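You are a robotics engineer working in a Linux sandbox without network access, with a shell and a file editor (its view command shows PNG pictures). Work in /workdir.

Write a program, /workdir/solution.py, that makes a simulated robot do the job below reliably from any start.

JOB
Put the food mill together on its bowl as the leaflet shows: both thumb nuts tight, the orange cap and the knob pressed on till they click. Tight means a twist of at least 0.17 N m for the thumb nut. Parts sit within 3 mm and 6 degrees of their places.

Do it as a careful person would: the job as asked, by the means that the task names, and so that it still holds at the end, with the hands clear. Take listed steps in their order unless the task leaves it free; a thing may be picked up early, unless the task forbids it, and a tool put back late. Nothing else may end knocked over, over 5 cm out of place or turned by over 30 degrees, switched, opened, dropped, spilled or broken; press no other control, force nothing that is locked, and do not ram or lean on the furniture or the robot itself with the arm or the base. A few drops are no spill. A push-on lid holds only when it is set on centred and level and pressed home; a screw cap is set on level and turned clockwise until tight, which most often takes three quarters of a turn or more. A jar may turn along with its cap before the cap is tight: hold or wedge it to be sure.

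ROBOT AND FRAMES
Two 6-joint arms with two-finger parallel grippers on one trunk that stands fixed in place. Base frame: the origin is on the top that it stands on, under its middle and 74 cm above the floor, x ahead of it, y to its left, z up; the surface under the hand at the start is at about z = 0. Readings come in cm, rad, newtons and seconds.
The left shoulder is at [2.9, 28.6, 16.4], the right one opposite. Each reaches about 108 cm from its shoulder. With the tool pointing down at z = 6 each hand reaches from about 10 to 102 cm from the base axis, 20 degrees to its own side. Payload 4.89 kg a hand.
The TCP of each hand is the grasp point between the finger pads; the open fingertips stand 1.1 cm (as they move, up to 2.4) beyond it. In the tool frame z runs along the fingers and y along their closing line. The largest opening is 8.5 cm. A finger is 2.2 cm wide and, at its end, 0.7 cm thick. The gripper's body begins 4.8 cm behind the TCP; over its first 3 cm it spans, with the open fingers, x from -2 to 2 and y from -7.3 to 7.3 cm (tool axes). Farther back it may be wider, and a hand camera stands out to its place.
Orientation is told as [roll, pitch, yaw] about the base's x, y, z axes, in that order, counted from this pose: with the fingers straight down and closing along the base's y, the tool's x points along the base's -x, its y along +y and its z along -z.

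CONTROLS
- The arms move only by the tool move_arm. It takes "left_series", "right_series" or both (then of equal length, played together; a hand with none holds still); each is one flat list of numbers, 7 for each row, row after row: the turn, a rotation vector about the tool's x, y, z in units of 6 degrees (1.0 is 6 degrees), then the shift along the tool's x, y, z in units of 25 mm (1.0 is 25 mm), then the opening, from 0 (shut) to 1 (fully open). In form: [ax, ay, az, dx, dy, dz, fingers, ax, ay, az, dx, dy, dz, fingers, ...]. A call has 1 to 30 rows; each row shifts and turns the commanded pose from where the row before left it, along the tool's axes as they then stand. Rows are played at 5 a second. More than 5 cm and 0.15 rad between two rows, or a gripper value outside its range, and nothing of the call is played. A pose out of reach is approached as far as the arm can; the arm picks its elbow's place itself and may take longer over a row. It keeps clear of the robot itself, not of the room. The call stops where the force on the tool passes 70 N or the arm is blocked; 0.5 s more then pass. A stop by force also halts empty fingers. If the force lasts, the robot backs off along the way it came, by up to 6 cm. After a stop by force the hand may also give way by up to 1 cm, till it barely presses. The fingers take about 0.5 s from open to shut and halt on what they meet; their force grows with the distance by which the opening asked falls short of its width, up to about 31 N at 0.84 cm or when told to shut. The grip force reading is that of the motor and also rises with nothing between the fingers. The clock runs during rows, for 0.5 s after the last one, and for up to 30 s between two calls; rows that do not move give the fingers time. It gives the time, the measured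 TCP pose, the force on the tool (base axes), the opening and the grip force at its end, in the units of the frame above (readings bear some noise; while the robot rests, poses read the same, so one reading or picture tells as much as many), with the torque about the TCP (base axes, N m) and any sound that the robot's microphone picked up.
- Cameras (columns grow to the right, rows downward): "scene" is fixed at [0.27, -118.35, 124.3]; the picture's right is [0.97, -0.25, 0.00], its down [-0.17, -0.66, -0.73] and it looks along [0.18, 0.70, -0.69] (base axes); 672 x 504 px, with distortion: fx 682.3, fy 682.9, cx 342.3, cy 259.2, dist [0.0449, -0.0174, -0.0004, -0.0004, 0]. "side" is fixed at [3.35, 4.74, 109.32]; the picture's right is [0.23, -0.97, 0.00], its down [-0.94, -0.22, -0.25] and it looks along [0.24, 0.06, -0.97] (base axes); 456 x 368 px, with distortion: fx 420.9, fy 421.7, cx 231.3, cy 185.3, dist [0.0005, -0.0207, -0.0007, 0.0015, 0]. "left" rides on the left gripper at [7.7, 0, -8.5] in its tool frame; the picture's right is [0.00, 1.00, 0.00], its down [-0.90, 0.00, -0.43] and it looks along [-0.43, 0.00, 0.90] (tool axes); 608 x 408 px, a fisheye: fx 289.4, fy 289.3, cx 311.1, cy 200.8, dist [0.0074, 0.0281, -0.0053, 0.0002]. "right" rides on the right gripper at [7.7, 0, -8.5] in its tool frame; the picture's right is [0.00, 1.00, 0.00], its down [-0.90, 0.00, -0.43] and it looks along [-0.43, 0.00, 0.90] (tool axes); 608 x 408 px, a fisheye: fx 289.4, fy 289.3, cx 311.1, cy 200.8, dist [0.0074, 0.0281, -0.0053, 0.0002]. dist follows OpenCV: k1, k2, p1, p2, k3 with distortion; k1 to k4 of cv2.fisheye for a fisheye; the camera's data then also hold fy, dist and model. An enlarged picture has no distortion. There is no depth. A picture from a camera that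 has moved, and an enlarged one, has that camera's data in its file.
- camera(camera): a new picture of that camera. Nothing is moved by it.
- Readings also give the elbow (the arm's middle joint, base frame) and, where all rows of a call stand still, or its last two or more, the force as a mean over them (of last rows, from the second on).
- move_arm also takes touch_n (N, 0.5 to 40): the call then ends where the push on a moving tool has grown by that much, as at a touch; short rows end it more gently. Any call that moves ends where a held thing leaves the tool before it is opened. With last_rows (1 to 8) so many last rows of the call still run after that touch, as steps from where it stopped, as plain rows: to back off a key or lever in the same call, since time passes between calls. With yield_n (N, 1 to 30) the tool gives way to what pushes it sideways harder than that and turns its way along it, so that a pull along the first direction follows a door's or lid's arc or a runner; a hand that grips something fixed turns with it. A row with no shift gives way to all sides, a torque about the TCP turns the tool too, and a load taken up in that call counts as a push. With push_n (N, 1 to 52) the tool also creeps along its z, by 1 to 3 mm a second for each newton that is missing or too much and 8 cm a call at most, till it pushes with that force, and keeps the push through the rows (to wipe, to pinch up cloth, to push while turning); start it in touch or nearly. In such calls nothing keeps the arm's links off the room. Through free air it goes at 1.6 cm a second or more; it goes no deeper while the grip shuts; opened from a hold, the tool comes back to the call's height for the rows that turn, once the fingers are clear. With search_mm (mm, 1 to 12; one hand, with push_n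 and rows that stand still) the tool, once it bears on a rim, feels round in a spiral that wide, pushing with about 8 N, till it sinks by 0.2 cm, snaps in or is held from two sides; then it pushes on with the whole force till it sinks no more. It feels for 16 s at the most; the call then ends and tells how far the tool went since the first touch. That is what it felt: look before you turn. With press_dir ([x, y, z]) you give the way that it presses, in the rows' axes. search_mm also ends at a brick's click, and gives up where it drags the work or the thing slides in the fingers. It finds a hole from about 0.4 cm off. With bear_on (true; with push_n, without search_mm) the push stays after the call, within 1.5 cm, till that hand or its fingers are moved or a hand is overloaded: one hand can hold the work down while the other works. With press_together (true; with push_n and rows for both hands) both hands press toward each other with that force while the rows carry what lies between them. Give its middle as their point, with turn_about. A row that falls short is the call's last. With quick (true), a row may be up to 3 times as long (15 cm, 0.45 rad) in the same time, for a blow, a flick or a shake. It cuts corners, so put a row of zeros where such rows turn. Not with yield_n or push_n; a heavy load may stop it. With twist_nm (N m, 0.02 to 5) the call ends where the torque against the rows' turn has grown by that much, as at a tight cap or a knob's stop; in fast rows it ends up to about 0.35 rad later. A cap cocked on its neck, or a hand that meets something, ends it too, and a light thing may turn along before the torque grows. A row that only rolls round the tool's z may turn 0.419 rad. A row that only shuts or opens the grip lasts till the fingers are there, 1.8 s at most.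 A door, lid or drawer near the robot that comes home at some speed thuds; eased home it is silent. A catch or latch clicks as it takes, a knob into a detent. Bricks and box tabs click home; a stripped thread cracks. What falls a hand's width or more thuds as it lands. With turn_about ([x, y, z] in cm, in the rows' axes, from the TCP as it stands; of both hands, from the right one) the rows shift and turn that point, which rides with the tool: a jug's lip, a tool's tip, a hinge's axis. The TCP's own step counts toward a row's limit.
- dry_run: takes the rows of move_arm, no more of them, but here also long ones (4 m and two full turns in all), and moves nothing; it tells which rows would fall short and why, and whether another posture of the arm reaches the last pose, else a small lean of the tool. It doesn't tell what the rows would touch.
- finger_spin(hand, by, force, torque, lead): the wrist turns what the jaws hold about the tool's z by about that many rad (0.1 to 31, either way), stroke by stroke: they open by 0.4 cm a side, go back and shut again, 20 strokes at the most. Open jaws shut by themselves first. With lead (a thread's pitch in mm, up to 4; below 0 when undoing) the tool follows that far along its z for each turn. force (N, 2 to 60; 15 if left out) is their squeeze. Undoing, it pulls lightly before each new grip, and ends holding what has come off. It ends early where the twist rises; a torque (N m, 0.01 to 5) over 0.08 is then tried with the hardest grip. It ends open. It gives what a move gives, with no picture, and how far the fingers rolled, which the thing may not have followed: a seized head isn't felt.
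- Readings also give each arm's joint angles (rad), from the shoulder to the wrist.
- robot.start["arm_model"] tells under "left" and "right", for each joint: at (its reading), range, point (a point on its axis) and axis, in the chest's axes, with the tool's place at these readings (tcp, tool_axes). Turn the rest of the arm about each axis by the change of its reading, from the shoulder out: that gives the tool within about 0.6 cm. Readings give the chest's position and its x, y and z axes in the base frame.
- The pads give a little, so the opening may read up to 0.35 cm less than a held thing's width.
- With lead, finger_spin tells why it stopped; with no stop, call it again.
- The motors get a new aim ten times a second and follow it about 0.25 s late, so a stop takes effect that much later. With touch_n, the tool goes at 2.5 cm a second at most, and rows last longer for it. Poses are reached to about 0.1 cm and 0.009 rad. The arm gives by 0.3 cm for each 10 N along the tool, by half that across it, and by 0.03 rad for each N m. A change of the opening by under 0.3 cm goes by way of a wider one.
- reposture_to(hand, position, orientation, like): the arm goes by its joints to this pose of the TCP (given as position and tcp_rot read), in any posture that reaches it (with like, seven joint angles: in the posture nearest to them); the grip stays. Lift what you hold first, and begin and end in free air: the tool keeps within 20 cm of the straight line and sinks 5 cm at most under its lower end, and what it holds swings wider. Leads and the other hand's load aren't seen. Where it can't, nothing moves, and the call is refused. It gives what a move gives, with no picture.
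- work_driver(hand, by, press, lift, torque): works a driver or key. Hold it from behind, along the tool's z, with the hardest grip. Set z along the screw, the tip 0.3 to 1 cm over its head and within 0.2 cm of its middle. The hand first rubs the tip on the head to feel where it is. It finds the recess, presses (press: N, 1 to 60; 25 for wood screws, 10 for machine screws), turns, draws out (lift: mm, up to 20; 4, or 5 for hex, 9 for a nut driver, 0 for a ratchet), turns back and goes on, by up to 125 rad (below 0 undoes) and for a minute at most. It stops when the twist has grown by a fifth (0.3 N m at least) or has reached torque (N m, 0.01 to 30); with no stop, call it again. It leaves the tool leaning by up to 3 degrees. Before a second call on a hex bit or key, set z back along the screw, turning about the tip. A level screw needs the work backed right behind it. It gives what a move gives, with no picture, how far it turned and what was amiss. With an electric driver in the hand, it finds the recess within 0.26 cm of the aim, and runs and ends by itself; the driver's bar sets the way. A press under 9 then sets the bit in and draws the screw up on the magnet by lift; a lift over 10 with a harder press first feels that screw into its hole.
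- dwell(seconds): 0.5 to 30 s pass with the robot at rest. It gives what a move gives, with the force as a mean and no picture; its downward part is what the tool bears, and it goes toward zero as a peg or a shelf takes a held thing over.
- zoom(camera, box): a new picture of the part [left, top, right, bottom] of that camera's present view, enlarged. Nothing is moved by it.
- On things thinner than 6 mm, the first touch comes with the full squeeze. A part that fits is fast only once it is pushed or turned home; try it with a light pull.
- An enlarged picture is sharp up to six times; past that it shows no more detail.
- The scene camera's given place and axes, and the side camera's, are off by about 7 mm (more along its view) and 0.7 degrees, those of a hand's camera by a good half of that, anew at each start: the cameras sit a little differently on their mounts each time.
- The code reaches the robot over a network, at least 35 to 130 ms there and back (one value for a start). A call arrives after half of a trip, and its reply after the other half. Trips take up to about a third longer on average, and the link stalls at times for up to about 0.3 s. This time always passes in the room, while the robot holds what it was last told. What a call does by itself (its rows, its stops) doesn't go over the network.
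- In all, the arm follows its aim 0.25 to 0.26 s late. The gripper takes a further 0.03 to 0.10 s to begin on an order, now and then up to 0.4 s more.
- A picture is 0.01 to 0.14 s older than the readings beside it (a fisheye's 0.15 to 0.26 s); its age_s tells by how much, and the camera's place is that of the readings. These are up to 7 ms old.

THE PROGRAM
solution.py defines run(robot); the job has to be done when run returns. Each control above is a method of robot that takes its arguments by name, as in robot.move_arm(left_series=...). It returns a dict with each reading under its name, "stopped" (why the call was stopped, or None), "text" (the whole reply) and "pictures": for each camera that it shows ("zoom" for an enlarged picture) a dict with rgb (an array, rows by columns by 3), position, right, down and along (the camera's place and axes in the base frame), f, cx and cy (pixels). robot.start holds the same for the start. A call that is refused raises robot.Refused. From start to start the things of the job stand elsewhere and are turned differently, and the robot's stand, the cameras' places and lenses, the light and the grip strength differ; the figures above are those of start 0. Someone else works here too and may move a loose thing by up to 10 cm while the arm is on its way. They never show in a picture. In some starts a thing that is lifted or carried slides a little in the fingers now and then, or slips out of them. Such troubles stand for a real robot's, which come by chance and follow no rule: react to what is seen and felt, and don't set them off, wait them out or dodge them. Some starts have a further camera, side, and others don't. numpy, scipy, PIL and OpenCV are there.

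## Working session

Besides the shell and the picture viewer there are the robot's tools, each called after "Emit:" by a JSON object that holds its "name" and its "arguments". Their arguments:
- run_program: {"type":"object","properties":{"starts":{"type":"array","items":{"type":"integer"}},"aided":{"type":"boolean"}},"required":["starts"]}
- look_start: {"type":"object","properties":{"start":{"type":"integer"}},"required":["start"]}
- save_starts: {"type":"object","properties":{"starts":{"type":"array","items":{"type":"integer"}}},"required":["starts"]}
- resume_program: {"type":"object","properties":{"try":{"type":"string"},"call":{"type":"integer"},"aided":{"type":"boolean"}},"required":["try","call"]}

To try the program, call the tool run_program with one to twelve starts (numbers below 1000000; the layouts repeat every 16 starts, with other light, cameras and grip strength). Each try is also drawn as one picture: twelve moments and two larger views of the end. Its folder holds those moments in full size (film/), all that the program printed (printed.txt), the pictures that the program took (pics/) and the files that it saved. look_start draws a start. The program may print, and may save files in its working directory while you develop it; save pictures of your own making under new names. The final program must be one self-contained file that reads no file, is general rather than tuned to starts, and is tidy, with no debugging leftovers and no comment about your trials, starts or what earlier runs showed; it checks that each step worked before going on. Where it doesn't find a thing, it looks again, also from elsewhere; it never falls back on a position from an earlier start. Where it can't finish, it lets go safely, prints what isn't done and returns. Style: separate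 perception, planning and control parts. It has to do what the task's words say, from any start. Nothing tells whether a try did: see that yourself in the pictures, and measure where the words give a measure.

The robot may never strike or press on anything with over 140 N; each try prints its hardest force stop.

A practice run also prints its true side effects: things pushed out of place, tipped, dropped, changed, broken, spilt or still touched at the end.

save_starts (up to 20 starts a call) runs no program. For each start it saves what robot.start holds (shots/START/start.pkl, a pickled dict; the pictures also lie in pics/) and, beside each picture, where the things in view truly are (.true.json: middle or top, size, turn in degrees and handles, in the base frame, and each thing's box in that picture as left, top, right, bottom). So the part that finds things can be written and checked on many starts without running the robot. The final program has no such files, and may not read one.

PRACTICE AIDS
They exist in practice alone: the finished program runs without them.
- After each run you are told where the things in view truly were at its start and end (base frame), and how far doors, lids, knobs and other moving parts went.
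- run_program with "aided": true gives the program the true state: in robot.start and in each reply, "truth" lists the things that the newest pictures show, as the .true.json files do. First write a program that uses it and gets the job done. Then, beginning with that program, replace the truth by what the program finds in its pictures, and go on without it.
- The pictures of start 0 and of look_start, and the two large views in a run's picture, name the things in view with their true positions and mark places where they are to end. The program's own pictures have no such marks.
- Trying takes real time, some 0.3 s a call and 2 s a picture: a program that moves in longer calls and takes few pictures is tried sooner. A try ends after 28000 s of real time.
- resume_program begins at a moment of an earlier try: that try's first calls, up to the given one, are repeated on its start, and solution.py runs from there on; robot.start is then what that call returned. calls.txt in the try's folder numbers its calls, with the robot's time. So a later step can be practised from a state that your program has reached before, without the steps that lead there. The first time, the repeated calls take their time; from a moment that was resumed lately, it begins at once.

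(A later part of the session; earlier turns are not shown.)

```bash
cd /workdir; cat src/s2_see.py
```

```text
# =============================================================================
# Perception: cameras, contour fitting, calibration and search
# =============================================================================

CAMERA_MOUNT = shift(7.68, 0, -8.44) @ turn(y=-0.445) @ turn(z=np.pi / 2)
TONE_MIX = np.array([[0.3, 0.5, 0.2], [1, 0, -1], [-0.5, 1, -0.5]], np.float32)
WOOD_TONE = np.array([4.7, 0.51, 0.05])


class Optics:
    """What is learnt about a hand's camera: where it sits and how the bench's wood looks in it."""

    def __init__(self):
        self.mount, self.wood = CAMERA_MOUNT, WOOD_TONE

    def balance(self, views):
        tones = np.concatenate([view.tones[::4, ::4].reshape(-1, 3) for view in views])
        wooden = (np.abs(tones - WOOD_TONE) < [1, 0.25, 0.08]).all(1)
        if wooden.any():
            self.wood = np.median(tones[wooden], 0)


class View:
    """An enlarged (pinhole) picture with the pose of the tool that took it."""

    def __init__(self, picture, tool, optics, screen, arms):
        self.rgb = np.ascontiguousarray(picture["rgb"])
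        self.f = picture["f"]
        self.centre = np.array([picture["cx"], picture["cy"]])
        self.size = np.array(self.rgb.shape[1::-1])
        self.tool, self.optics = tool, optics
        self.screen = screen  # triangles of the hand and its load
        self.arms = arms  # balls that fill the rest of the robot

    @property
    def camera(self):
        return self.tool @ self.optics.mount

    @property
    def eye(self):
        return self.camera[:3, 3]

    def project(self, points):
        local = apply(inverse(self.camera), points)
        return self.f * local[..., :2] / np.maximum(local[..., 2:], 1e-3) + self.centre

    def rays(self, pixels):
        flat = (np.asarray(pixels, float) - self.centre) / self.f
        return np.concatenate([flat, np.ones_like(flat[..., :1])], -1) @ self.camera[:3, :3].T

    def on_level(self, pixels, height):
        rays = self.rays(pixels)
        return self.eye + rays * (height - self.eye[2]) / np.minimum(rays[..., 2:], -1e-6)

    def scale(self, point):
        """Pixels for each cm at that point."""
        return self.f / max(apply(inverse(self.camera), point)[2], 1.0)

    def contains(self, pixels, border=2):
        return ((pixels >= border) & (pixels < self.size - 1 - border)).all(-1)

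    @property
    def coarse_pixels(self):
        return np.stack(np.meshgrid(*(np.arange(2, size, 4) for size in self.size)), -1)

    def enlarged(self, coarse_mask):
        return cv2.resize(coarse_mask.astype(np.uint8), self.size.tolist(), interpolation=cv2.INTER_NEAREST) > 0

    def brush(self, width):
        """A square for cv2's filters that covers so many cm of the bench."""
        side = width * self.scale(self.on_level(self.size / 2, 2.0))
        return np.ones((2 * int(side / 2) + 1,) * 2, np.uint8)

    @cached_property
    def tones(self):
        """Log brightness, red against blue, and green against both: shadows touch only the first."""
        return cv2.transform(np.log(cv2.GaussianBlur(self.rgb.astype(np.float32), (0, 0), 1) + 8), TONE_MIX)

    @cached_property
    def tints(self):
        light, red, green = cv2.split(self.tones - self.optics.wood.astype(np.float32))
        yellow = green - 0.12 * red
        dark = cv2.morphologyEx(light, cv2.MORPH_BLACKHAT, self.brush(4.5)) > 0.45
        return {"wood": (np.abs(red) < 0.25) & (np.abs(yellow) < 0.035),
                "cream": (np.abs(red + 0.1) < 0.3) & (yellow > 0.035) & (yellow < 0.18) & (light > -0.8),
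                "green": (yellow > 0.18) & (red < 0.3),
                "orange": (red > 0.4) & (green < 0.3),
                "grey": (np.abs(red + 0.47) < 0.185) & (green < 0.03) & (light > -0.65),
                "blue": (red < -0.62) & (green < 0.05),
                "black": dark & (green < 0.1) & (red < 0.25)}

    def tinted(self, part):
        return np.any([self.tints[tint] for tint in part.tints], 0)

    def silhouette(self, triangles):
        a, b, c = apply(inverse(self.camera), triangles).transpose(1, 0, 2)
        shown = ((np.cross(b - a, c - a) * a).sum(1) < 0) & (np.min([a, b, c], 0)[:, 2] > 1)
        mask = np.zeros(self.size[::-1], np.uint8)
        for corners in np.round(8 * self.project(triangles[shown])).astype(np.int32):
            cv2.fillConvexPoly(mask, corners, 1, shift=3)
        return mask

    @cached_property
    def past_arms(self):
        """The pixels that no arm covers."""
        rays = unit(self.rays(self.coarse_pixels))
        towards = self.arms[:, :3] - self.eye
        sine = np.minimum((self.arms[:, 3] + 0.8) / np.linalg.norm(towards, axis=1), 1)
        return self.enlarged((rays @ unit(towards).T < np.sqrt(1 - sine ** 2)).all(-1))

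    @cached_property
    def past_robot(self):
        return self.past_arms & (cv2.dilate(self.silhouette(self.screen), self.brush(0.8)) == 0)


def sample(image, pixels, beyond=None):
    """The image's values at the pixels. Outside it they are `beyond`, or else those of its border."""
    flat = np.asarray(pixels, np.float32).reshape(-1, 2)
    rows = np.pad(flat, ((0, -len(flat) % 1024), (0, 0))).reshape(-1, 1024, 2)
    border = cv2.BORDER_REPLICATE if beyond is None else cv2.BORDER_CONSTANT
    values = cv2.remap(np.asarray(image, np.float32), rows, None, cv2.INTER_LINEAR, None, border, beyond or 0)
    return values.reshape(-1, *image.shape[2:])[:len(flat)].reshape(pixels.shape[:-1] + image.shape[2:])


def hidden(view, points, triangles, slack=0.015):
    """Which points lie behind one of the triangles (all in the base frame)."""
    corners = apply(inverse(view.camera), triangles)
    local = apply(inverse(view.camera), points)
    a, b, c = corners.transpose(1, 0, 2)
    normal = np.cross(b - a, c - a)
    reach = np.einsum("ij,ij->i", normal, a)
    front = reach < -1e-9
    a, b, c, normal, reach = a[front], b[front], c[front], normal[front], reach[front]
    rays = unit(local)
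    inside = np.ones((len(points), len(a)), bool)
    for first, second in ((a, b), (b, c), (c, a)):
        inside &= rays @ unit(np.cross(second, first)).T > 2e-5
    point, face = np.nonzero(inside)
    depth = reach[face] / np.einsum("ij,ij->i", rays[point], normal[face])
    behind = np.zeros(len(points), bool)
    behind[point[depth < np.linalg.norm(local[point], axis=1) - slack]] = True
    return behind


class Outline:
    """The contour points of a mesh that one view shows, in the mesh's own frame."""

    def __init__(self, mesh, frame, view, others=(), count=400):
        self.view = view
        eye = apply(inverse(frame), view.eye)
        spacing = max(3 / view.scale(apply(frame, mesh.middle)), 6 * np.ptp(mesh.edges) / count)
        edge, share = mesh.contour(eye, spacing)
        along = mesh.edges[edge, 1] - mesh.edges[edge, 0]
        points = mesh.edges[edge, 0] + share[:, None] * along
        world = apply(frame, points)
        sight = world.mean(0) - view.eye
        in_line = [other.triangles for other in others if np.linalg.norm(np.cross(other.middle - view.eye, unit(sight)))
                   < other.part.mesh.radius + mesh.radius]
        triangles = np.concatenate([apply(frame, mesh.triangles), view.screen, *in_line])
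        pixels = view.project(world)
        shown = view.contains(pixels, 4) & (sample(view.past_arms, pixels) > 0.5) & ~hidden(view, world, triangles)
        self.points, self.edge, self.share = points[shown], edge[shown], share[shown]
        ahead = view.project(apply(frame, self.points + 0.01 * unit(along[shown])))
        self.along = unit(ahead - self.pixels(frame))
        self.across = self.along[:, ::-1] * [1, -1]

    def pixels(self, frame):
        return self.view.project(apply(frame, self.points))

    def find_edges(self, frame, reach, weights, keep=4):
        """Looks across the contour for edges: their offsets in pixels and their strengths."""
        self.anchor = self.pixels(frame)
        offsets = np.arange(-reach - 2, reach + 3)
        pixels = (self.anchor[:, None, None] + offsets[:, None, None] * self.across[:, None, None]
                  + np.array([-2, 0, 2])[:, None] * self.along[:, None, None])
        profile = sample(self.view.tones, pixels).mean(2)
        slope = np.linalg.norm((profile[:, 2:] - profile[:, :-2]) * weights, axis=-1)
        left, middle, right = slope[:, :-2], slope[:, 1:-1], slope[:, 2:]
        peaks = np.where((middle >= left) & (middle > right), middle, 0)
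        place = offsets[2:-2] + 0.5 * (left - right) / np.minimum(left - 2 * middle + right, -1e-9)
        best = np.argsort(-peaks, axis=1)[:, :keep]
        strength = np.take_along_axis(peaks, best, 1)
        self.strength = strength ** 2 / (strength ** 2 + 0.07 ** 2)
        self.strength *= np.sqrt(strength / (strength.max(1, keepdims=True, initial=0) + 1e-9))
        self.found = np.where(strength > 0, np.take_along_axis(place, best, 1), 0)

    def offsets(self, frame):
        return ((self.pixels(frame) - self.anchor) * self.across).sum(1)

    def match(self, frame, width):
        """For each point, the miss to its likeliest edge and the weight that this deserves."""
        miss = self.found - self.offsets(frame)[:, None]
        weight = self.strength * np.exp(-0.5 * (miss / width) ** 2)
        best = weight.argmax(1)[:, None]
        return np.take_along_axis(miss, best, 1)[:, 0], np.take_along_axis(weight, best, 1)[:, 0]


def nudged(frame, step, basis):
    """The pose after a shift and a small turn, both given in the basis frame."""
    return basis @ shift(*step[:3]) @ turn(*step[3:6]) @ inverse(basis) @ frame


def track(part, placing, spread, views, reach, others=()):
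    """Finds the parameters of `placing(parameters, view)` that lay the part's contours on edges.

    `spread` is their uncertainty about zero, `reach` is how far the edges are looked for,
    and `others` are things that may hide some of it.
    Also returns, for each view, the share of the contour that was found.
    """
    spread = np.asarray(spread, float)
    step = np.zeros(len(spread))
    for span in (reach, reach / 2.5, 0.0):
        tracked = []
        for view in views:
            frame = placing(step, view)
            outline = Outline(part.mesh, frame, view, others)
            if len(outline.points) >= 8:
                window = max(5, int(span * view.scale(apply(frame, part.mesh.middle))))
                outline.find_edges(frame, window, (0.6, 2, 3) if part.tints[0] in ("green", "orange") else (1, 2, 2))
                slope = [outline.offsets(placing(step + probe, view)) / 1e-4 for probe in 1e-4 * np.eye(len(step))]
                tracked.append((outline, window, np.transpose(slope)))
        for narrowing in (0.7, 0.7, 0.5, 0.5, 0.35, 0.35, 0.3, 0.3):
            normal, pull = np.diag(spread ** -2.0), -step / spread ** 2
            for outline, window, slope in tracked:
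                miss, weight = outline.match(placing(step, outline.view), narrowing * window)
                weight = weight * 25 / len(miss)
                normal += slope.T @ (slope * weight[:, None])
                pull += slope.T @ (weight * miss)
            step = step + np.linalg.solve(normal, pull)
    shares = {o.view: o.match(placing(step, o.view), 2.0)[1].mean() for o, _, _ in tracked}
    return step, np.array([shares.get(view, 0.0) for view in views])


def fit_pose(part, guess, views, spread, reach=0.4, others=(), basis=None):
    """The part's pose in the views, and the share of its contour that each of them shows.

    The spread is along and about the axes of the basis, or else the base's, at the part's middle.
    """
    if basis is None:
        basis = pose(apply(guess, part.mesh.middle))
    step, shares = track(part, lambda step, _: nudged(guess, step, basis), spread, views, reach, others)
    return nudged(guess, step, basis), shares


def fit_best(part, guesses, views, spread, enough=0.7, **options):
    """The best of the fits from several guesses, the likeliest first, and its mean share."""
    best = None, -1.0
    for guess in (guess @ turn(z=phase) for guess in guesses for phase in part.phases):
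        frame, shares = fit_pose(part, guess, views, spread, **options)
        if shares.mean() > best[1] + 0.03:
            best = frame, shares.mean()
        if best[1] > enough:
            break
    return best


def which_way_round(part, frame, views, others):
    """The pose or the same end for end, whichever the contours and the ring on the part's underside speak for."""
    radius, middle = part.underside
    rim = replace(part, mesh=Mesh(rod(radius, 0, 0.01, sides=32)))
    options = []
    for guess in (frame, frame @ lying(2 * middle, np.pi)):
        option, shares = fit_pose(part, guess, views, [0.2, 0.2, 0.2, 0.03, 0.03, 0.03], 0.2, others)
        rings = fit_pose(rim, option, views, [0.03, 0.03, 0.05, 1e-3, 1e-3, 1e-3], 0.1, basis=option)[1]
        facing = np.maximum([unit(option[:3, 3] - view.eye) @ option[:3, 2] - 0.25 for view in views], 0)
        options.append((shares.mean() + facing @ (rings - 0.4), option))
    return options[1][1] if options[1][0] > options[0][0] + 0.03 else frame


def fit_mount(bowl, views):
    """Where the camera sits on the hand, where the bowl stands, and the share of its contour found."""
    def mount_at(step):
        return CAMERA_MOUNT @ shift(*step[:3]) @ turn(*step[3:6])

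    best = None, None, -1.0
    for first in np.array([(0, 0, 0), *np.diag([0.5, 0.5, 0.7])[::-1], *np.diag([-0.5, -0.5, -0.7])[::-1]]):
        offset = np.pad(first, (0, 3))

        def placing(step, view):
            camera = view.tool @ mount_at(offset + step[:6])
            return view.camera @ inverse(camera) @ shift(*step[6:]) @ bowl

        step, shares = track(BOWL, placing, [0.4, 0.4, 0.4, 0.01, 0.01, 0.01, 1, 1, 0.02], views, reach=1.0)
        if shares.mean() > best[2]:
            best = mount_at(offset + step[:6]), shift(*step[6:]) @ bowl, shares.mean()
        if best[2] > 0.7:
            break
    return best


class Search:
    """Finds parts by their colour and shape in those pixels of the views that nothing else explains."""

    UNKNOWN = 0.35  # the worth of a pixel that cannot be seen
    LEAST_SCORE = 0.45

    def __init__(self, views, room, known=(), floor=0.0, thorough=False):
        self.views, self.known, self.floor = views, [], floor
        self.enough = 1.0 if thorough else 0.6  # the score at which no other way to lie is tried
        self.open = {view: view.past_robot & room.bench_in(view) for view in views}
        for thing in known:
            self.explain(thing)

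    def explain(self, thing):
        self.known.append(thing)
        for view in self.views if thing.part not in TRAYS else ():
            covered = cv2.dilate(view.silhouette(thing.triangles), view.brush(0.8)) > 0
            self.open[view] &= ~(covered & view.tinted(thing.part))

    def seeds(self, part):
        """The middles of those patches of the part's colour that are large enough."""
        patches = []
        height = part.mesh.cloud[:, 2].mean() + self.floor + part.level
        for view in self.views:
            mask = (view.tints[part.tints[0]] & self.open[view]).astype(np.uint8)
            mask = cv2.morphologyEx(mask, cv2.MORPH_OPEN, view.brush(0.45))
            _, _, stats, middles = cv2.connectedComponentsWithStats(mask)
            for count, point in zip(stats[1:, 4], view.on_level(middles[1:], height)):
                share = count / view.scale(point) ** 2 / part.mesh.radius ** 2
                if share > 0.12:
                    patches.append((abs(np.log(share / 1.5)), point))
        seeds = []
        for _, point in sorted(patches, key=lambda patch: patch[0]):
            if all(np.linalg.norm(point - seed) > 0.6 * part.mesh.radius for seed in seeds):
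                seeds.append(point)
        return seeds[:20]

    def align(self, part, rest, seed, evidence):
        """Poses near the seed that lie in that way and cover the most of the part's colour.

        There is one for each quarter turn, since a part can look much the same turned round.
        """
        x, y, z = apply(rest, part.mesh.landmarks).T
        step = part.mesh.radius / 7

        def best(place, offsets, yaws):
            trials = np.array(list(itertools.product(place[0] + offsets, place[1] + offsets, [part.level], yaws)))
            cos, sin = np.cos(trials[:, 3:]), np.sin(trials[:, 3:])
            points = np.stack([cos * x - sin * y, sin * x + cos * y, z + 0 * cos], -1) + trials[:, None, :3]
            worth = sum(sample(image, view.project(points), self.UNKNOWN).mean(1) for view, image in evidence)
            return trials[np.argmax(worth)]

        period = 2 * np.pi if np.sin(lean_of(rest)) > 0.3 else part.period * (part.period > 1)
        frames = []
        for yaws in np.array_split(np.arange(0, period + 0.01, 0.08), max(round(2 * period / np.pi), 1)):
            start = seed - apply(turn(z=yaws.mean()) @ rest, part.mesh.cloud.mean(0))
            place = best(start, np.arange(-5, 6) * step, yaws[::2])
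            for fineness in (0.6, 0.3, 0.15):
                place = best(place, np.arange(-2, 3) * fineness * step, yaws)
            frames.append(upright(place[:3], place[3]) @ rest)
        return frames

    def polish(self, part, frame, rest, views):
        """The pose that fits the contours while the part stays on the bench, and its score."""
        reach, spread = 0.3 + part.mesh.radius / 12, part.spread(frame)
        frame, shares = fit_pose(part, frame, views, spread, reach, self.known)
        level = frame[2, 3] - rest[2, 3]
        if not -0.15 < level < 0.6 + part.level:
            frame = shift(z=np.clip(level, 0, 0.3 + part.level) - level) @ frame
            frame, shares = fit_pose(part, frame, views, spread * [1, 1, 0.01, 1, 1, 1], reach, self.known)
        share = np.average(shares, weights=shares + 1e-9)
        if part is HOPPER:
            handle = apply(frame, HANDLE)
            share *= 0.6 + 0.4 * max(sample(view.tints["green"], view.project(handle), 0) for view in views)
        likelihood = 1.0 if lean_of(rest) < 0.1 else 0.85
        return likelihood * share * np.sqrt(max(self.agreement(part, frame, views), 0)), frame

    def agreement(self, part, frame, views):
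        """How much more of the part's colour is inside its silhouettes than round them."""
        counts = np.zeros((2, 2))
        for view in views:
            inside = view.silhouette(apply(frame, part.mesh.triangles))
            around = cv2.dilate(inside, view.brush(1.0 + 0.1 * part.mesh.radius)) - inside
            tinted = view.tinted(part)
            for count, area in zip(counts, (inside, around)):
                area = (area > 0) & self.open[view]
                count += np.array([tinted[area].sum(), area.sum()]) / view.scale(frame[:3, 3]) ** 2
        inside, around = counts[:, 0] / (counts[:, 1] + 0.1 * part.mesh.radius ** 2)
        return inside - around

    def showing(self, point, radius):
        """Up to four views that show the most of what is round the point."""
        probes = point + radius * np.concatenate([ring(0.7, 0, sides=8), [[0, 0, 0]]])
        shares = [sample(self.open[view], view.project(probes), 0).mean() for view in self.views]
        ranks = np.argsort([-share * view.scale(point) for share, view in zip(shares, self.views)])
        return [self.views[rank] for rank in ranks[:4] if shares[rank] > 0.25]

    def candidates(self, part, near):
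        """Scored poses of the part, best first. Other ways to lie are tried if it is not found standing."""
        seeds = [seed for seed in self.seeds(part) if near is None or np.linalg.norm((seed - near)[:2]) < 15]
        images = {view: cv2.blur(np.where(self.open[view], view.tinted(part), self.UNKNOWN).astype(np.float32),
                                 view.brush(0.1 * part.mesh.radius).shape) for view in self.views}
        found = []
        for seed in seeds:
            views = self.showing(seed, part.mesh.radius)
            here = [(0.0, None)]
            for rest in (np.eye(4), *part.other_rests) if views else ():
                rest = shift(z=self.floor) @ rest
                frames = self.align(part, rest, seed, [(view, images[view]) for view in views])
                rough = [self.agreement(part, frame, views) for frame in frames]
                here += [self.polish(part, frame, rest, views) for frame, agreement in zip(frames, rough)
                         if agreement > max(0.25, 0.75 * max(rough))]
                if not 0 < max(score for score, _ in here) < self.enough:
                    break
            found.append(max(here, key=lambda entry: entry[0]))
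        return sorted((entry for entry in found if entry[0] > self.LEAST_SCORE), key=lambda entry: -entry[0])

    def find(self, things, near=None):
        """Gives each thing its likeliest pose, or None. Things that look alike share out the patches."""
        def looks(thing):
            return thing.part in TRAYS, -round(thing.part.mesh.radius / 1.3 - 0.4), thing.part.tints

        for _, alike in itertools.groupby(sorted(things, key=looks), looks):
            alike = list(alike)
            options = {part: self.candidates(part, near)[:4] + [(0.0, None)] for part in {t.part for t in alike}}

            def worth(choice):
                places = [frame[:2, 3] for _, frame in choice if frame is not None]
                apart = all(np.linalg.norm(a - b) > 1.8 for a, b in itertools.combinations(places, 2))
                return apart * sum(score for score, _ in choice)

            best = max(itertools.product(*(options[thing.part] for thing in alike)), key=worth)
            for thing, (score, frame) in zip(alike, best):
                thing.pose, thing.score = frame, score
                if frame is not None:
                    self.explain(thing)


class Room:
    """The fixed surroundings. Until they are measured, they are taken to be close."""

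    SILL_DEPTH, SILL_HEIGHTS = 22.5, (35.0, 39.0)
    LEAFLET_SIZE, LEAFLET_LEAN = (42.0, 32.7), 0.625

    def __init__(self):
        self.back, self.left, self.right = 62.0, 62.0, -60.0
        self.clutter = 10.0  # how high things that are not yet found may stand
        self.leaflet = None  # the middle of its foot edge, with x pointing to the wall

    def measure(self, views):
        """Finds the walls and the leaflet from where the bench's wood ends."""
        xs, ys = np.arange(0, 100, 0.5), np.arange(-60, 100, 0.5)
        cells = np.stack([*np.meshgrid(xs, ys), np.zeros((len(ys), len(xs)))], -1)
        wood = np.zeros(cells.shape[:2], np.uint8)
        for view in views:
            wooden = view.tints["wood"] & (view.tones[..., 0] > view.optics.wood[0] - 1.3)
            seen = sample(wooden & view.past_robot, view.project(cells), 0) > 0.5
            wood |= cv2.morphologyEx(seen.astype(np.uint8), cv2.MORPH_OPEN, np.ones((3, 3)))
        if wood.mean() < 0.1:
            raise Trouble("the bench is not in view")
        self.back = xs[wood.sum(0) > 16].max()
        self.left = ys[wood.sum(1) > 12].max()
        half = self.LEAFLET_SIZE[0] / 2
        front, sides = np.linspace(-half, half, 40), np.linspace(0, 10, 15)
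        edge = np.array([(0, y, -1, 0) for y in front] + [(x, s * half, 0, s) for x in sides for s in (-1, 1)])
        trials = np.array(list(itertools.product(np.arange(self.back - 28, self.back - 14, 0.5),
                                                 np.arange(-25, 35, 0.5), np.radians(np.arange(-6, 7)))))
        score = 0
        for outward, worth in ((0.6, 1), (1.8, 0.5), (-0.6, -2), (-3, -2)):
            points = (edge[:, :2] + outward * edge[:, 2:]) @ [1, 1j] * np.exp(1j * trials[:, 2:])
            points += trials[:, :1] + 1j * trials[:, 1:2]
            score += worth * sample(wood, 2 * np.stack([points.real - xs[0], points.imag - ys[0]], -1)).mean(1)
        x, y, yaw = trials[np.argmax(score)]
        self.leaflet = upright((x, y, 0), yaw)

    def bench_in(self, view):
        """The pixels whose rays reach the free part of the bench."""
        pixels = view.coarse_pixels
        x, y, _ = np.moveaxis(view.on_level(pixels, 0), -1, 0)
        free = (x > 0) & (x < self.back - 0.5) & (y < self.left - 0.5) & (y > -62) & ((x > 9) | (np.abs(y) > 6.5))
        face = inverse(self.leaflet @ turn(y=self.LEAFLET_LEAN))
        eye, rays = apply(face, view.eye), view.rays(pixels) @ face[:3, :3].T
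        hit = eye - rays * eye[0] / np.maximum(rays[..., :1], 1e-6)
        free &= (np.abs(hit[..., 1]) > self.LEAFLET_SIZE[0] / 2 + 1.5) | (hit[..., 2] < -0.7)
        return view.enlarged(free)

    def boxes(self):
        """Frames with the lower and upper corners of the solid boxes in them."""
        far, base = 300, np.eye(4)
        boxes = [(base, (-far, -far, -far), (far, far, self.clutter)),
                 (base, (self.back - 0.5, -far, 0), (far, far, far)),
                 (base, (-far, self.left - 1, 0), (far, far, far)),
                 (base, (-far, -far, 0), (far, self.right, 9)),
                 (base, (self.back - self.SILL_DEPTH, -far, self.SILL_HEIGHTS[0]), (far, far, self.SILL_HEIGHTS[1])),
                 (base, (-far, -6, 0), (9, 6, 11)), (base, (-far, -4, 0), (3, 4, far))]
        width, length = self.LEAFLET_SIZE
        if self.leaflet is None:
            foot, width = shift(x=self.back - self.SILL_DEPTH), far
        else:
            foot = self.leaflet
        face = foot @ turn(y=self.LEAFLET_LEAN)
        return boxes + [(face, (-0.3, -width / 2 - 0.5, 0), (20, width / 2 + 0.5, length + 0.5))]
```

```bash
cd /workdir; cat src/s3_plan.py
```

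```text
# =============================================================================
# Planning: kinematics, clearance, routes, viewpoints and grips
# =============================================================================

FULL_OPENING = 8.54
FINGERS_DOWN = turn(y=np.pi)


def fingertip(width):
    """How far the fingertips stand beyond the TCP at this opening."""
    return 2.4 - 1.3 * ((width - 0.8) / 7.7) ** 2


def hand_balls(width):
    """Rows of x, y, z and radius that fill the hand, in the tool frame."""
    y, tip = width / 2, fingertip(width)
    half = [(x, y + 0.38, tip - 0.38, 0.38) for x in (-0.8, 0, 0.8)]
    half += [(x, y + 0.65, tip - z, 0.65) for x in (-0.5, 0.5) for z in (1.05, 1.9, 2.8, 3.7)]
    half += [(x, y + 1.0, tip - 5.5, 1.1) for x in (-1, 1)]
    half += [(0, y + 1.9, tip - 5.3, 1.4), (0, min(y + 3.2, 5.9), tip - 7, 1.7), (0, 4.6, -7.6, 2.6)]
    body = [(0, 0, -7.2, 2.6), (0, 0, -10, 4.6), (8.5, 0, -10.2, 3.4), (5.5, 0, -11.5, 2.8), (-4.7, 0, -10, 3.2)]
    return np.concatenate([half, np.multiply(half, [1, -1, 1, 1]), body])


def finger_gap(width):
    """Points that fill the room between the fingers, so that nothing is ever straddled."""
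    return np.array(list(itertools.product([0], np.linspace(-0.5, 0.5, 9) * width, (fingertip(0) - 0.3, 0, -2, -4))))


def hand_mesh(width):
    """What the hand hides from its own camera."""
    y, tip = width / 2, fingertip(width)
    fingers = [((-1.15, 1.15), (y - 0.05, y + 0.85), (tip - 2, tip)),
               ((-1.15, 1.15), (y - 0.05, y + 1.4), (tip - 4.5, tip - 2)),
               ((-1.9, 1.9), (y - 0.6, min(y + 3.4, 7.4)), (-8, tip - 4.3))]
    return Mesh(block((-1.7, 1.7), (-5, 5), (-9, -5.4)),
                *(block(xs, np.multiply(ys, side), zs) for xs, ys, zs in fingers for side in (-1, 1)))


def carried(tools, balls):
    """For each tool pose, where these balls of the tool frame are."""
    moved = np.tile(np.asarray(balls, float), (len(tools), 1, 1))
    moved[..., :3] = np.einsum("nij,nkj->nki", tools[:, :3, :3], moved[..., :3]) + tools[:, None, :3, 3]
    return moved


def as_balls(points, radius):
    return np.concatenate([points, np.full((*np.shape(points)[:-1], 1), radius)], -1)


class Arm:
    """One arm with its elbow up.

    A state holds the TCP's position, the level part of the tool's z and the last joint's angle,
    so that a straight line between two states never runs into that joint's limit.
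    """

    UPPER, FORE, OFFSET, WRIST, TOOL = 42.5, 39.2, 13.4, 10.0, 24.2
    ROLL_LIMIT = 2.95

    def __init__(self, base):
        self.base = np.asarray(base, float)

    def skeleton(self, positions, axes):
        """The wrist's centre and link, the joints before it, and whether the arm reaches."""
        side = -np.sign(self.base[1])
        centre = positions - self.TOOL * axes
        x, y, _ = (centre - self.base).T
        span = np.hypot(x, y)
        heading = np.arctan2(y, x) - side * np.arcsin(np.minimum(self.OFFSET / span, 1))
        ahead = np.stack([np.cos(heading), np.sin(heading), 0 * heading], 1)
        left = np.cross(UP, ahead)
        link = np.cross(axes, left)
        wrist = centre - self.WRIST * unit(link) - self.OFFSET * side * left
        out, height = ((wrist - self.base) * ahead).sum(1), wrist[:, 2] - self.base[2]
        reach = np.hypot(out, height)
        fold = (self.UPPER ** 2 + reach ** 2 - self.FORE ** 2) / (2 * self.UPPER * reach)
        rise = np.arctan2(height, out) + np.arccos(np.clip(fold, -1, 1))
        elbow = self.base + self.UPPER * (np.cos(rise)[:, None] * ahead + np.sin(rise)[:, None] * UP)
        reached = ((span > self.OFFSET + 4) & (reach > 16.2) & (reach < self.UPPER + self.FORE - 3)
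                   & (rise < 2.9) & (np.linalg.norm(link, axis=1) > 0.4) & (axes[:, 2] < -0.3))
        return centre, unit(link), wrist, elbow, side * left, reached

    def states(self, tools):
        positions, axes = tools[:, :3, 3], tools[:, :3, 2]
        zero = -self.skeleton(positions, axes)[1]
        x = tools[:, :3, 0]
        roll = np.arctan2((np.cross(zero, x) * axes).sum(1), (zero * x).sum(1))
        return np.column_stack([positions, axes[:, :2], roll])

    def tools(self, states):
        down = -np.sqrt(np.maximum(1 - (states[:, 3:5] ** 2).sum(1), 0))
        axes = unit(np.column_stack([states[:, 3:5], down]))
        zero = -self.skeleton(states[:, :3], axes)[1]
        x = np.cos(states[:, 5:]) * zero + np.sin(states[:, 5:]) * np.cross(axes, zero)
        tools = np.tile(np.eye(4), (len(states), 1, 1))
        tools[:, :3] = np.stack([x, np.cross(axes, x), axes, states[:, :3]], -1)
        return tools

    def balls(self, tools, width):
        """For each tool pose, balls that fill the upper arm, forearm, wrist and hand."""
        axes = tools[:, :3, 2]
        centre, link, wrist, elbow, inward, reached = self.skeleton(tools[:, :3, 3], axes)
        base = np.broadcast_to(self.base, elbow.shape)

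        def chain(start, end, count, radius):
            return as_balls(np.linspace(start, end, count, axis=1), radius)

        upper = [chain(base - 12 * UP, base, 3, 7.0), chain(base, base + 15 * inward, 3, 6.5),
                 chain(base + 13.8 * inward, elbow + 13.8 * inward, 10, 5.0),
                 chain(elbow, elbow + 15 * inward, 3, 6.5)]
        fore = [chain(elbow, wrist, 9, 4.5)]
        joint = [chain(wrist - 2 * inward, wrist + 13 * inward, 4, 4.6),
                 chain(centre - 12 * link, centre, 4, 4.6), chain(centre - 2 * axes, centre + 11 * axes, 4, 4.6)]
        reached &= np.abs(self.states(tools)[:, 5]) < self.ROLL_LIMIT
        groups = [np.concatenate(group, 1) for group in (upper, fore, joint)]
        return [*groups, carried(tools, hand_balls(width))], reached

    def all_balls(self, tool, width):
        return np.concatenate(self.balls(tool[None], width)[0], 1)[0]


def ball_gaps(first, second):
    apart = np.linalg.norm(first[:, :, None, :3] - second[:, None, :, :3], axis=-1)
    return (apart - first[:, :, None, 3] - second[:, None, :, 3]).min((1, 2))


class Space:
    """Tells how clear one arm is of the room, the things, the other arm and itself."""

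    AMPLE = 3.0
    FINGER_ZONE = [(0, y, z, 3.4) for y in (-2.4, 2.4) for z in (1.5, -2.5)]  # which the robot keeps clear of itself

    def __init__(self, arm, room, things, other_arm, variety=0.0):
        self.arm, self.room, self.things, self.other_arm, self.variety = arm, room, things, other_arm, variety
        self.boxes = room.boxes()
        clouds = [apply(thing.pose, thing.part.mesh.cloud) for thing in things]
        self.tree = cKDTree(np.concatenate([[-UP], *clouds]), balanced_tree=False, compact_nodes=False)

    def beside(self, other_arm):
        """The same space with the other arm elsewhere."""
        space = copy.copy(self)
        space.other_arm = other_arm
        return space

    def without(self, thing):
        return Space(self.arm, self.room, [other for other in self.things if other is not thing], self.other_arm)

    def varied(self, costs):
        """The costs with some chance added, so that a second attempt differs from the first."""
        return costs + self.variety * RANDOM.random(np.shape(costs))

    def gaps_of(self, balls):
        """The clearance of each ball from the room and the things."""
        centres, radii = balls[..., :3], balls[..., 3]
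        gaps = np.full(radii.shape, self.AMPLE)
        for frame, low, high in self.boxes:
            local = apply(inverse(frame), centres)
            beyond = np.maximum(low - local, local - high)
            outside = np.linalg.norm(np.maximum(beyond, 0), axis=-1) + np.minimum(beyond.max(-1), 0)
            gaps = np.minimum(gaps, outside - radii)
        for chosen in (radii <= 1.5, radii > 1.5):
            near = chosen & (centres[..., 2] - radii < self.tree.maxes[2] + self.AMPLE)
            if near.any():
                distances = self.tree.query(centres[near], distance_upper_bound=radii[near].max() + self.AMPLE)[0]
                gaps[near] = np.minimum(gaps[near], distances - radii[near])
        return gaps

    def hides(self, point, size, eyes):
        """For each eye, whether a thing is in its line of sight to what has that size and is at the point."""
        lines = np.linspace(point + (size + 1.5) * unit(eyes - point), eyes, 30)
        return np.isfinite(self.tree.query(lines, distance_upper_bound=0.7)[0]).any(0)

    def gaps(self, tools, width, load=None):
        """The clearance at each tool pose, given points of what the hand holds in the tool frame."""
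        tools = np.reshape(tools, (-1, 4, 4))
        (upper, fore, joint, hand), reached = self.arm.balls(tools, width)
        bulk = np.concatenate([joint, hand[:, hand[0, :, 3] > 1.2], hand[:, :1]], 1)
        if load is not None:
            points = carried(tools, as_balls(load, 0.2))
            hand, bulk = np.concatenate([hand, points], 1), np.concatenate([bulk, points[:, ::8]], 1)
        wide = np.concatenate([bulk, carried(tools, self.FINGER_ZONE)], 1)
        gaps = [self.gaps_of(np.concatenate([upper[:, 9:], fore, joint], 1)).min(1) - 0.5,
                self.gaps_of(hand).min(1),
                ball_gaps(wide, upper) - 1, ball_gaps(wide[:, joint.shape[1]:], fore) - 1,
                ball_gaps(np.concatenate([upper[:, -6:], fore, bulk], 1), self.other_arm[None]) - 2]
        return np.where(reached, np.min(gaps, 0), -self.AMPLE)


STATE_SCALE = np.array([1, 1, 1, 25, 25, 8])
STATE_RANGE = [0, -50, 4, -0.8, -0.8, -2.9], [55, 50, 36, 0.8, 0.8, 2.9]
CRUISING_HEIGHT = 14.0


def state_distance(first, second):
    return np.linalg.norm((second - first) * STATE_SCALE, axis=-1)


def between(first, second, spacing):
    return np.linspace(first, second, int(state_distance(first, second) / spacing) + 2)


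def shortest_way(ends, nodes, clear):
    """The corners of the best clear way between the ends by way of the nodes, or None. Low travel costs more."""
    nodes = np.concatenate([ends, nodes[clear(nodes)]])
    shortfall = np.maximum(CRUISING_HEIGHT - nodes[:, 2], 0)
    level = np.linalg.norm(nodes[:, None, :2] - nodes[:, :2], axis=-1)
    costs = state_distance(nodes[:, None], nodes) + 3 + level * (shortfall[:, None] + shortfall) / 12
    checked = set()
    for _ in range(250):
        before = dijkstra(costs, indices=1, return_predecessors=True)[1]
        if before[0] < 0:
            break
        path = [0]
        while path[-1] != 1:
            path.append(before[path[-1]])
        for a, b in zip(path, path[1:]):
            if (a, b) not in checked and not clear(between(nodes[a], nodes[b], 1.2)).all():
                costs[a, b] = costs[b, a] = np.inf
                break
            checked.add((a, b))
        else:
            return nodes[path]
    return None


def explore(ends, clear):
    """Grows a tree of short steps from each end, and returns the nodes of the first way that joins them."""
    def nearest(tree, state):
        return tree[np.argmin(state_distance(np.array([way[-1] for way in tree]), state))]

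    trees = [[[end]] for end in ends]
    for _ in range(1200):
        own, other = trees = trees[::-1]
        aim = RANDOM.uniform(*STATE_RANGE)
        way = nearest(own, aim)
        node = way[-1] + (aim - way[-1]) * min(RANDOM.uniform(2, 8) / state_distance(way[-1], aim), 1)
        if clear(between(way[-1], node, 1.2)).all():
            own.append([*way, node])
            facing = nearest(other, node)
            if clear(between(node, facing[-1], 1.2)).all():
                return np.array([*way, node, *facing])
    return ends


def plan_route(space, start, goal, width, load):
    """The corner states of a clear way between two tool poses, with as wide a margin as can be had."""
    ends = space.arm.states(np.array([start, goal]))
    ends[:, 5] = np.clip(ends[:, 5], 0.01 - Arm.ROLL_LIMIT, Arm.ROLL_LIMIT - 0.01)
    end_gaps = space.gaps(space.arm.tools(ends), width, load)
    if end_gaps[1] < 0:
        raise Trouble("there is no room for the arm where it is to go")

    def clear(margin, states):
        away = state_distance(states[:, None], ends)
        needed = np.minimum((end_gaps - 0.2 + 0.1 * margin * away).min(1), margin)
        return space.gaps(space.arm.tools(states), width, load) >= needed

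    near_ends = np.unique([end * [1, 1, 1, lean, lean, 1] + [-back, 0, up, 0, 0, 0] for end in ends for lean in (1, 0)
                           for back in (0, 7, 15, 24) for up in (0, 3, 7, 12, 19)], axis=0)
    for margin, exploring in ((1.8, False), (1.2, False), (1.2, True), (0.5, False), (0.5, True)):
        test = partial(clear, margin)
        corners = shortest_way(ends, explore(ends, test) if exploring else near_ends, test)
        if corners is not None:
            return corners
    raise Trouble("there is no clear way for the arm")


SLANTS = -np.radians([5, 20, 35, 50, 62])


def plan_viewpoint(space, start, point, size, tilt, width, load, avoid):
    """A tool pose near `start` that shows what is round the point, from another side than the eyes to avoid."""
    for distance in (16 + size, 21 + size, 27 + size):
        off_axis = turn(x=0.15) @ shift(z=distance)
        tools = np.array([shift(*point) @ turn(z=azimuth) @ turn(x=np.pi + slant) @ inverse(CAMERA_MOUNT @ off_axis)
                          for slant in SLANTS for azimuth in np.radians(np.arange(0, 360, 15))])
        gaps = space.gaps(tools, width, load)
        if gaps.max() > 0.5:
            break
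    else:
        raise Trouble("there is no room to look from")
    eyes = (tools @ CAMERA_MOUNT)[:, :3, 3]
    sights = unit(eyes - point)
    costs = state_distance(space.arm.states(start[None]), space.arm.states(tools))
    costs += 60 * np.abs(np.arccos(sights[:, 2]) - tilt)
    for eye in avoid:
        costs += 300 * np.maximum(0.6 - np.arccos(np.clip(sights @ unit(eye - point), -1, 1)), 0)
    line = point + np.linspace(size + 1.5, distance - 2, 12)[:, None, None] * sights
    hindrance = space.gaps_of(as_balls(line, 0)).min(0)
    costs += 40 * np.maximum(1.4 - hindrance, 0) + 150 * space.hides(point, size, eyes) + 10 * (space.AMPLE - gaps)
    return tools[np.argmin(np.where(gaps >= min(gaps.max(), 1.5), space.varied(costs), np.inf))]


FINGER_PLAY = 1.7
LIFT = 3.0
SAG = 2.0  # how far a carried thing may slide down unseen
HOVER = SAG + 1.4
REGRIP_COST = 200
PITCHES = (0, 15, -15, 30, -30, 45, -45)  # degrees between the fingers and the part's axis
FALLEN_PITCHES = (45, -45, 60, -60, 90, -90, 115, -115)


def grip_sites(part, anywhere):
    """Frames on the part where the fingers can close along y. Those for putting it on come first."""
    if part is HOPPER:
        along_wall = shift(0, 6.46, part.grip_height) @ turn(x=-0.24)
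        return [turn(z=way * angle) @ along_wall @ turn(z=flip)
                for angle in np.radians([5, 25, 45, 62, 118, 135, 152]) for way in (1, -1) for flip in (0, np.pi)]
    if part is CRANK_BY_ITS_ENDS:
        return [inverse(rest) @ upright((*apply(rest, (2.3, 0, part.grip_height))[:2], 0.97), way * np.pi / 2)
                for rest in part.other_rests for way in (1, -1)]
    all_round = [turn(z=yaw) for yaw in np.radians(range(0, 360, 15))]
    across = all_round[::12]
    sites = [shift(z=part.grip_height) @ side for side in (across if part in (BRIDGE, CRANK) else all_round)]
    if anywhere and part is BRIDGE:
        sites += [shift(x, 0, part.grip_height) @ side for x in (-7.5, -4, 4, 7.5) for side in across]
    if anywhere and part is CRANK:
        sites += [shift(CRANK_ARM, 0, 2.3) @ side for side in all_round]
    if anywhere and part in (NUT, CAP):
        sites += [shift(z=0.55) @ turn(y=np.pi) @ side for side in all_round]
    return sites


def grips_on(part, pitches, anywhere=False):
    """Tool poses in the part's frame, by site and by style of grip, and what speaks against each."""
    styles = list(itertools.product(pitches, enumerate(part.grip_depths)))
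    sites = np.array(grip_sites(part, anywhere))
    offsets = [turn(y=np.radians(pitch)) @ FINGERS_DOWN @ shift(z=depth - fingertip(part.width))
               for pitch, (_, depth) in styles]
    style_costs = np.array([15 * rank + abs(pitch) / 2 for pitch, (rank, _) in styles])
    spare = np.arange(len(sites)) >= len(grip_sites(part, False))
    return sites[:, None] @ offsets, style_costs + 40 * spare[:, None]


def width_at(part, grip):
    """How thick the part is between the pads at this grip."""
    x, y, z = apply(inverse(grip), part.mesh.cloud).T
    between_pads = (np.abs(x) < 1.1) & (np.abs(y) < (part.width + FINGER_PLAY) / 2) & (z < fingertip(part.width))
    return np.ptp(y[between_pads])


def stand_off(part):
    """How far the open hand backs away from a grip to be clear of the part."""
    return part.grip_length + 2.5


def grip_costs(space, tools, part, lift):
    """What speaks against gripping or letting go at each tool pose; infinite where it is blocked."""
    shape, tools = tools.shape[:-2], tools.reshape(-1, 4, 4)
    opening = part.width + FINGER_PLAY
    backed = tools @ shift(z=-stand_off(part))
    gaps = np.where(tools[:, 2, 2] < -0.3, np.inf, 0)
    for moved in (tools, backed, shift(z=lift) @ tools, (tools + backed) / 2, shift(z=lift / 2) @ tools):
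        free = gaps > 0.12
        if free.any():
            gaps[free] = np.minimum(gaps[free], space.gaps(moved[free], opening))
    free = gaps > 0.12
    costs = np.full(len(tools), np.inf)
    if free.any():
        body = space.gaps(backed[free], opening)
        roll = np.abs(space.arm.states(tools[free])[:, 5])
        costs[free] = 40 * np.maximum(0.35 - gaps[free], 0) + 8 * np.maximum(2 - body, 0) + 3 * roll
    return space.varied(costs).reshape(shape)


def taking_costs(space, thing, grips):
    """The same for taking the thing by these grips, where the closing fingers must not catch anything else."""
    tools, part = thing.pose @ grips, thing.form
    costs = grip_costs(space, tools, part, LIFT)
    free = np.isfinite(costs)
    if free.any():
        around = space.without(thing)
        gaps = np.min([around.gaps_of(carried(shift(z=up) @ tools[free], hand_balls(part.width + play))).min(1)
                       for play, up in ((FINGER_PLAY, 0), (0, 0), (0, LIFT / 2), (0, LIFT))], 0)
        costs[free] += np.where(gaps > 0.05, 80 * np.maximum(0.35 - gaps, 0), np.inf)
    return costs


@dataclass
class Transfer:
    """A way to bring a thing to a goal."""

    cost: float
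    grip: np.ndarray = None  # the tool's pose in the thing's frame
    goal: np.ndarray = None


def bench_gap(tools, part):
    """How far the hand would be above a bare bench when it lets go of the part at these poses."""
    balls = hand_balls(part.width + FINGER_PLAY)
    heights = tools[..., 2, :3] @ balls[:, :3].T + tools[..., 2, 3:] - balls[:, 3]
    return np.where(tools[..., 2, 2] < -0.45, heights.min(-1), -0.5)


def side_rests(part, grip):
    """The ways in which the part can be laid on its side with the fingers level."""
    if part is CRANK_BY_ITS_ENDS:
        return part.other_rests[:2]
    closing = np.arctan2(grip[0, 1], grip[1, 1])
    return [rest @ turn(z=closing + half) for rest in part.other_rests[:1] if part.period < 1 for half in (0, np.pi)]


def regrips(part, grip):
    """How often the part has to be gripped again before it can be stood up."""
    if bench_gap(grip, part) > 0.1:
        return 0
    return 1 if any(bench_gap(rest @ grip, part) > 0.1 for rest in side_rests(part, grip)) else 2


def plan_grip(space, thing, straight=False):
    """The best grip on the thing where it is, if need be aslant or with the edges of the pads.

    One that has fallen is gripped aslant, so that it can be stood up.
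    """
    part = thing.form
    pitches = (0,) if straight else FALLEN_PITCHES if thing.fallen and part is thing.part else PITCHES
    centred, style_costs = grips_on(part, pitches, anywhere=True)
    best = Transfer(np.inf)
    for aside in (0,) if straight or part is HOPPER else (0, 0.5, -0.5):
        grips = centred @ shift(x=aside)
        costs = taking_costs(space, thing, grips) + style_costs + 30 * abs(aside)
        free = np.isfinite(costs)
        costs[free] += [REGRIP_COST * regrips(part, grip) for grip in grips[free]]
        if costs.min() < best.cost:
            best = Transfer(costs.min(), grips.reshape(-1, 4, 4)[costs.argmin()])
        if best.cost < 45 + 2 * space.variety:
            break
    return best


def plan_transfer(here, there, thing, goal, pitches):
    """The best grip that suits both the thing's place in one space and the goal in the other."""
    part = thing.part
    grips, style_costs = grips_on(part, pitches)
    taking = taking_costs(here, thing, grips) + style_costs
    useful = np.isfinite(taking).any(0)
    if not useful.any():
        return Transfer(np.inf)
    grips, taking = grips[:, useful], taking[:, useful]
    costs = taking[:, None] + grip_costs(there, goal @ grips, part, part.travel + HOVER)
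    if part.period > np.pi:
        costs[~np.eye(len(grips), dtype=bool)] = np.inf
    first, second, style = np.unravel_index(costs.argmin(), costs.shape)
    grip = grips[first, style]
    reach = np.linalg.norm(thing.middle - here.arm.base)
    return Transfer(costs.min() + reach / 4, grip, goal @ grips[second, style] @ inverse(grip))


def plan_rests(space, taken, grip, near):
    """Poses on the bench or in a tray that a held thing can be let go in, the roomy and near ones first.

    It is stood up if the grip allows. If not, it is laid on its side, or else put as it was when it was taken.
    """
    part = taken.form
    as_taken = shift(*-taken.pose[:2, 3], -taken.triangles[..., 2].min()) @ taken.pose
    rests = np.eye(4), *side_rests(part, grip)
    rest = next((rest for rest in rests if bench_gap(rest @ grip, part) > -0.2), as_taken)
    rest = shift(z=max(0.25 - bench_gap(rest @ grip, part), 0)) @ rest
    ways = np.array([turn(z=yaw) @ rest for yaw in np.radians(range(0, 360, 30))])
    spots = np.array(list(itertools.product(np.arange(12, 50, 2.0), np.arange(-50, 56, 2.0), [0.0])))
    outlines = np.array([apply(way, part.mesh.landmarks[:16]) for way in ways])
    in_the_way = []
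    for thing in space.things:
        cloud = thing.part.mesh.cloud
        if thing.part in TRAYS:
            spots[(np.abs(apply(inverse(thing.pose), spots)) < thing.part.mesh.high)[:, :2].all(1), 2] = TRAY_FLOOR
            cloud = cloud[cloud[:, 2] > TRAY_FLOOR + 0.1]
        in_the_way.append(apply(thing.pose, cloud[::2])[:, :2])
    room = cKDTree(np.concatenate(in_the_way)).query((spots[:, None, None] + outlines)[..., :2])[0].min(-1)
    room[space.gaps_of(as_balls(spots + 12 * UP, 9)) < 0] = 0
    tried = []
    for index in np.argsort(np.linalg.norm(spots - near, axis=1) + 6 * np.maximum(6 - room.max(1), 0)):
        if room[index].max() > 1.2 and all(np.linalg.norm(spots[index] - spot) > 3 for spot in tried):
            tried.append(spots[index])
            goals = (shift(*spots[index]) @ ways)[room[index] > 1.2]
            costs = grip_costs(space, goals @ grip, part, LIFT)
            yield from (goals[best] for best in np.argsort(costs)[:3] if np.isfinite(costs[best]))


HANDLE_WIDTH, HANDLE_OPENING, HANDLE_STAND_OFF = 2.2, 5.0, 5.0
HANDLE_GRIPS = np.array([shift(*HANDLE) @ turn(z=way * np.pi / 2) @ turn(y=-way * pitch) @ FINGERS_DOWN
                         @ shift(z=1.4 - fingertip(HANDLE_WIDTH))
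                         for pitch in np.radians([45, 30, 60]) for way in (1, -1)])
SPIN_ROLLS = np.linspace(-1.1, 2.8, 11)  # where the last joint passes while it spins a nut


def plan_hold(holder_space, worker_space, hopper):
    """The grip on the hopper's handle that leaves the other hand most room for nuts and crank, and that room."""
    tools = hopper @ HANDLE_GRIPS
    own = np.min([holder_space.gaps(tools @ shift(z=-back), HANDLE_OPENING) for back in (0, HANDLE_STAND_OFF)], 0)
    over_nuts = apply(hopper, [(x, 0, z) for x in (STUD, -STUD) for z in (10.3, 13.0)])
    states = [[*point, 0, 0, roll] for point in over_nuts for roll in SPIN_ROLLS]
    spinning = worker_space.arm.tools(np.array(states))
    over_shaft = worker_space.arm.tools(np.array([[*apply(hopper, (0, 0, z)), 0, 0, 0] for z in (12, 16)]))
    working = np.concatenate([spinning, over_shaft])
    rooms = np.full(len(tools), -np.inf)
    for index in np.flatnonzero(own > 0.3):
        space = worker_space.beside(holder_space.arm.all_balls(tools[index], HANDLE_OPENING))
        rooms[index] = min(space.gaps(working, 3.6).min(), 0.5) + 0.1 * min(own[index], 1)
    best = np.argmax(np.round(rooms, 2))
    return HANDLE_GRIPS[best], rooms[best]


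def can_slide(space, start, goal, grip):
    """Whether the mill can be slid by its handle between these poses of the hopper. The space is without the mill."""
    frames = np.array([start, *steps_between(start, goal, 1.0, 0.1)])
    bowl = [ring(radius, z - start[2, 3]) for radius, z in ((5.2, 0.7), (5.7, 2.2), (6.1, 3.6))]
    gaps = space.gaps_of(carried(frames, as_balls(np.concatenate([*bowl, HOPPER.mesh.cloud[::10]]), 0))).min(1)
    needed = np.minimum(gaps[0] - 0.15 + 0.3 * np.linalg.norm(frames[:, :3, 3] - start[:3, 3], axis=1), 0.6)
    tools = np.concatenate([frames @ grip, [goal @ grip @ shift(z=-HANDLE_STAND_OFF)]])
    return (gaps >= needed).all() and space.gaps(tools, HANDLE_OPENING).min() > 0.3


def places_aside(hopper, point):
    """Poses of the hopper further from the point, with what speaks against each, the nearest first."""
    away = unit((hopper[:3, 3] - point) * [1, 1, 0])
    places = [(8 * reach + 40 * abs(angle), shift(*offset) @ hopper @ turn(z=angle))
              for reach in (2, 5, 8, 11, 14) for offset in ring(reach, 0, sides=16) if offset @ away > 0.2 * reach
              for angle in (0, 0.5, -0.5, 1, -1)]
    return sorted(places, key=lambda place: place[0])
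```

```bash
cd /workdir; cat src/s*.py | cmp - solution.py && echo "solution.py is the clean build"; cp solution.py /tmp/solution_040.py; rm -rf src_bak_040; cp -r src src_bak_040; grep -n "open(\|pickle\|truth\|import " solution.py
```

```text
solution.py is the clean build
6:import copy
7:import itertools
8:import re
9:from contextlib import suppress
10:from dataclasses import dataclass, replace
11:from functools import cached_property, partial
13:import cv2
14:import numpy as np
15:from scipy.sparse.csgraph import dijkstra
16:from scipy.spatial import cKDTree
17:from scipy.spatial.transform import Rotation
```

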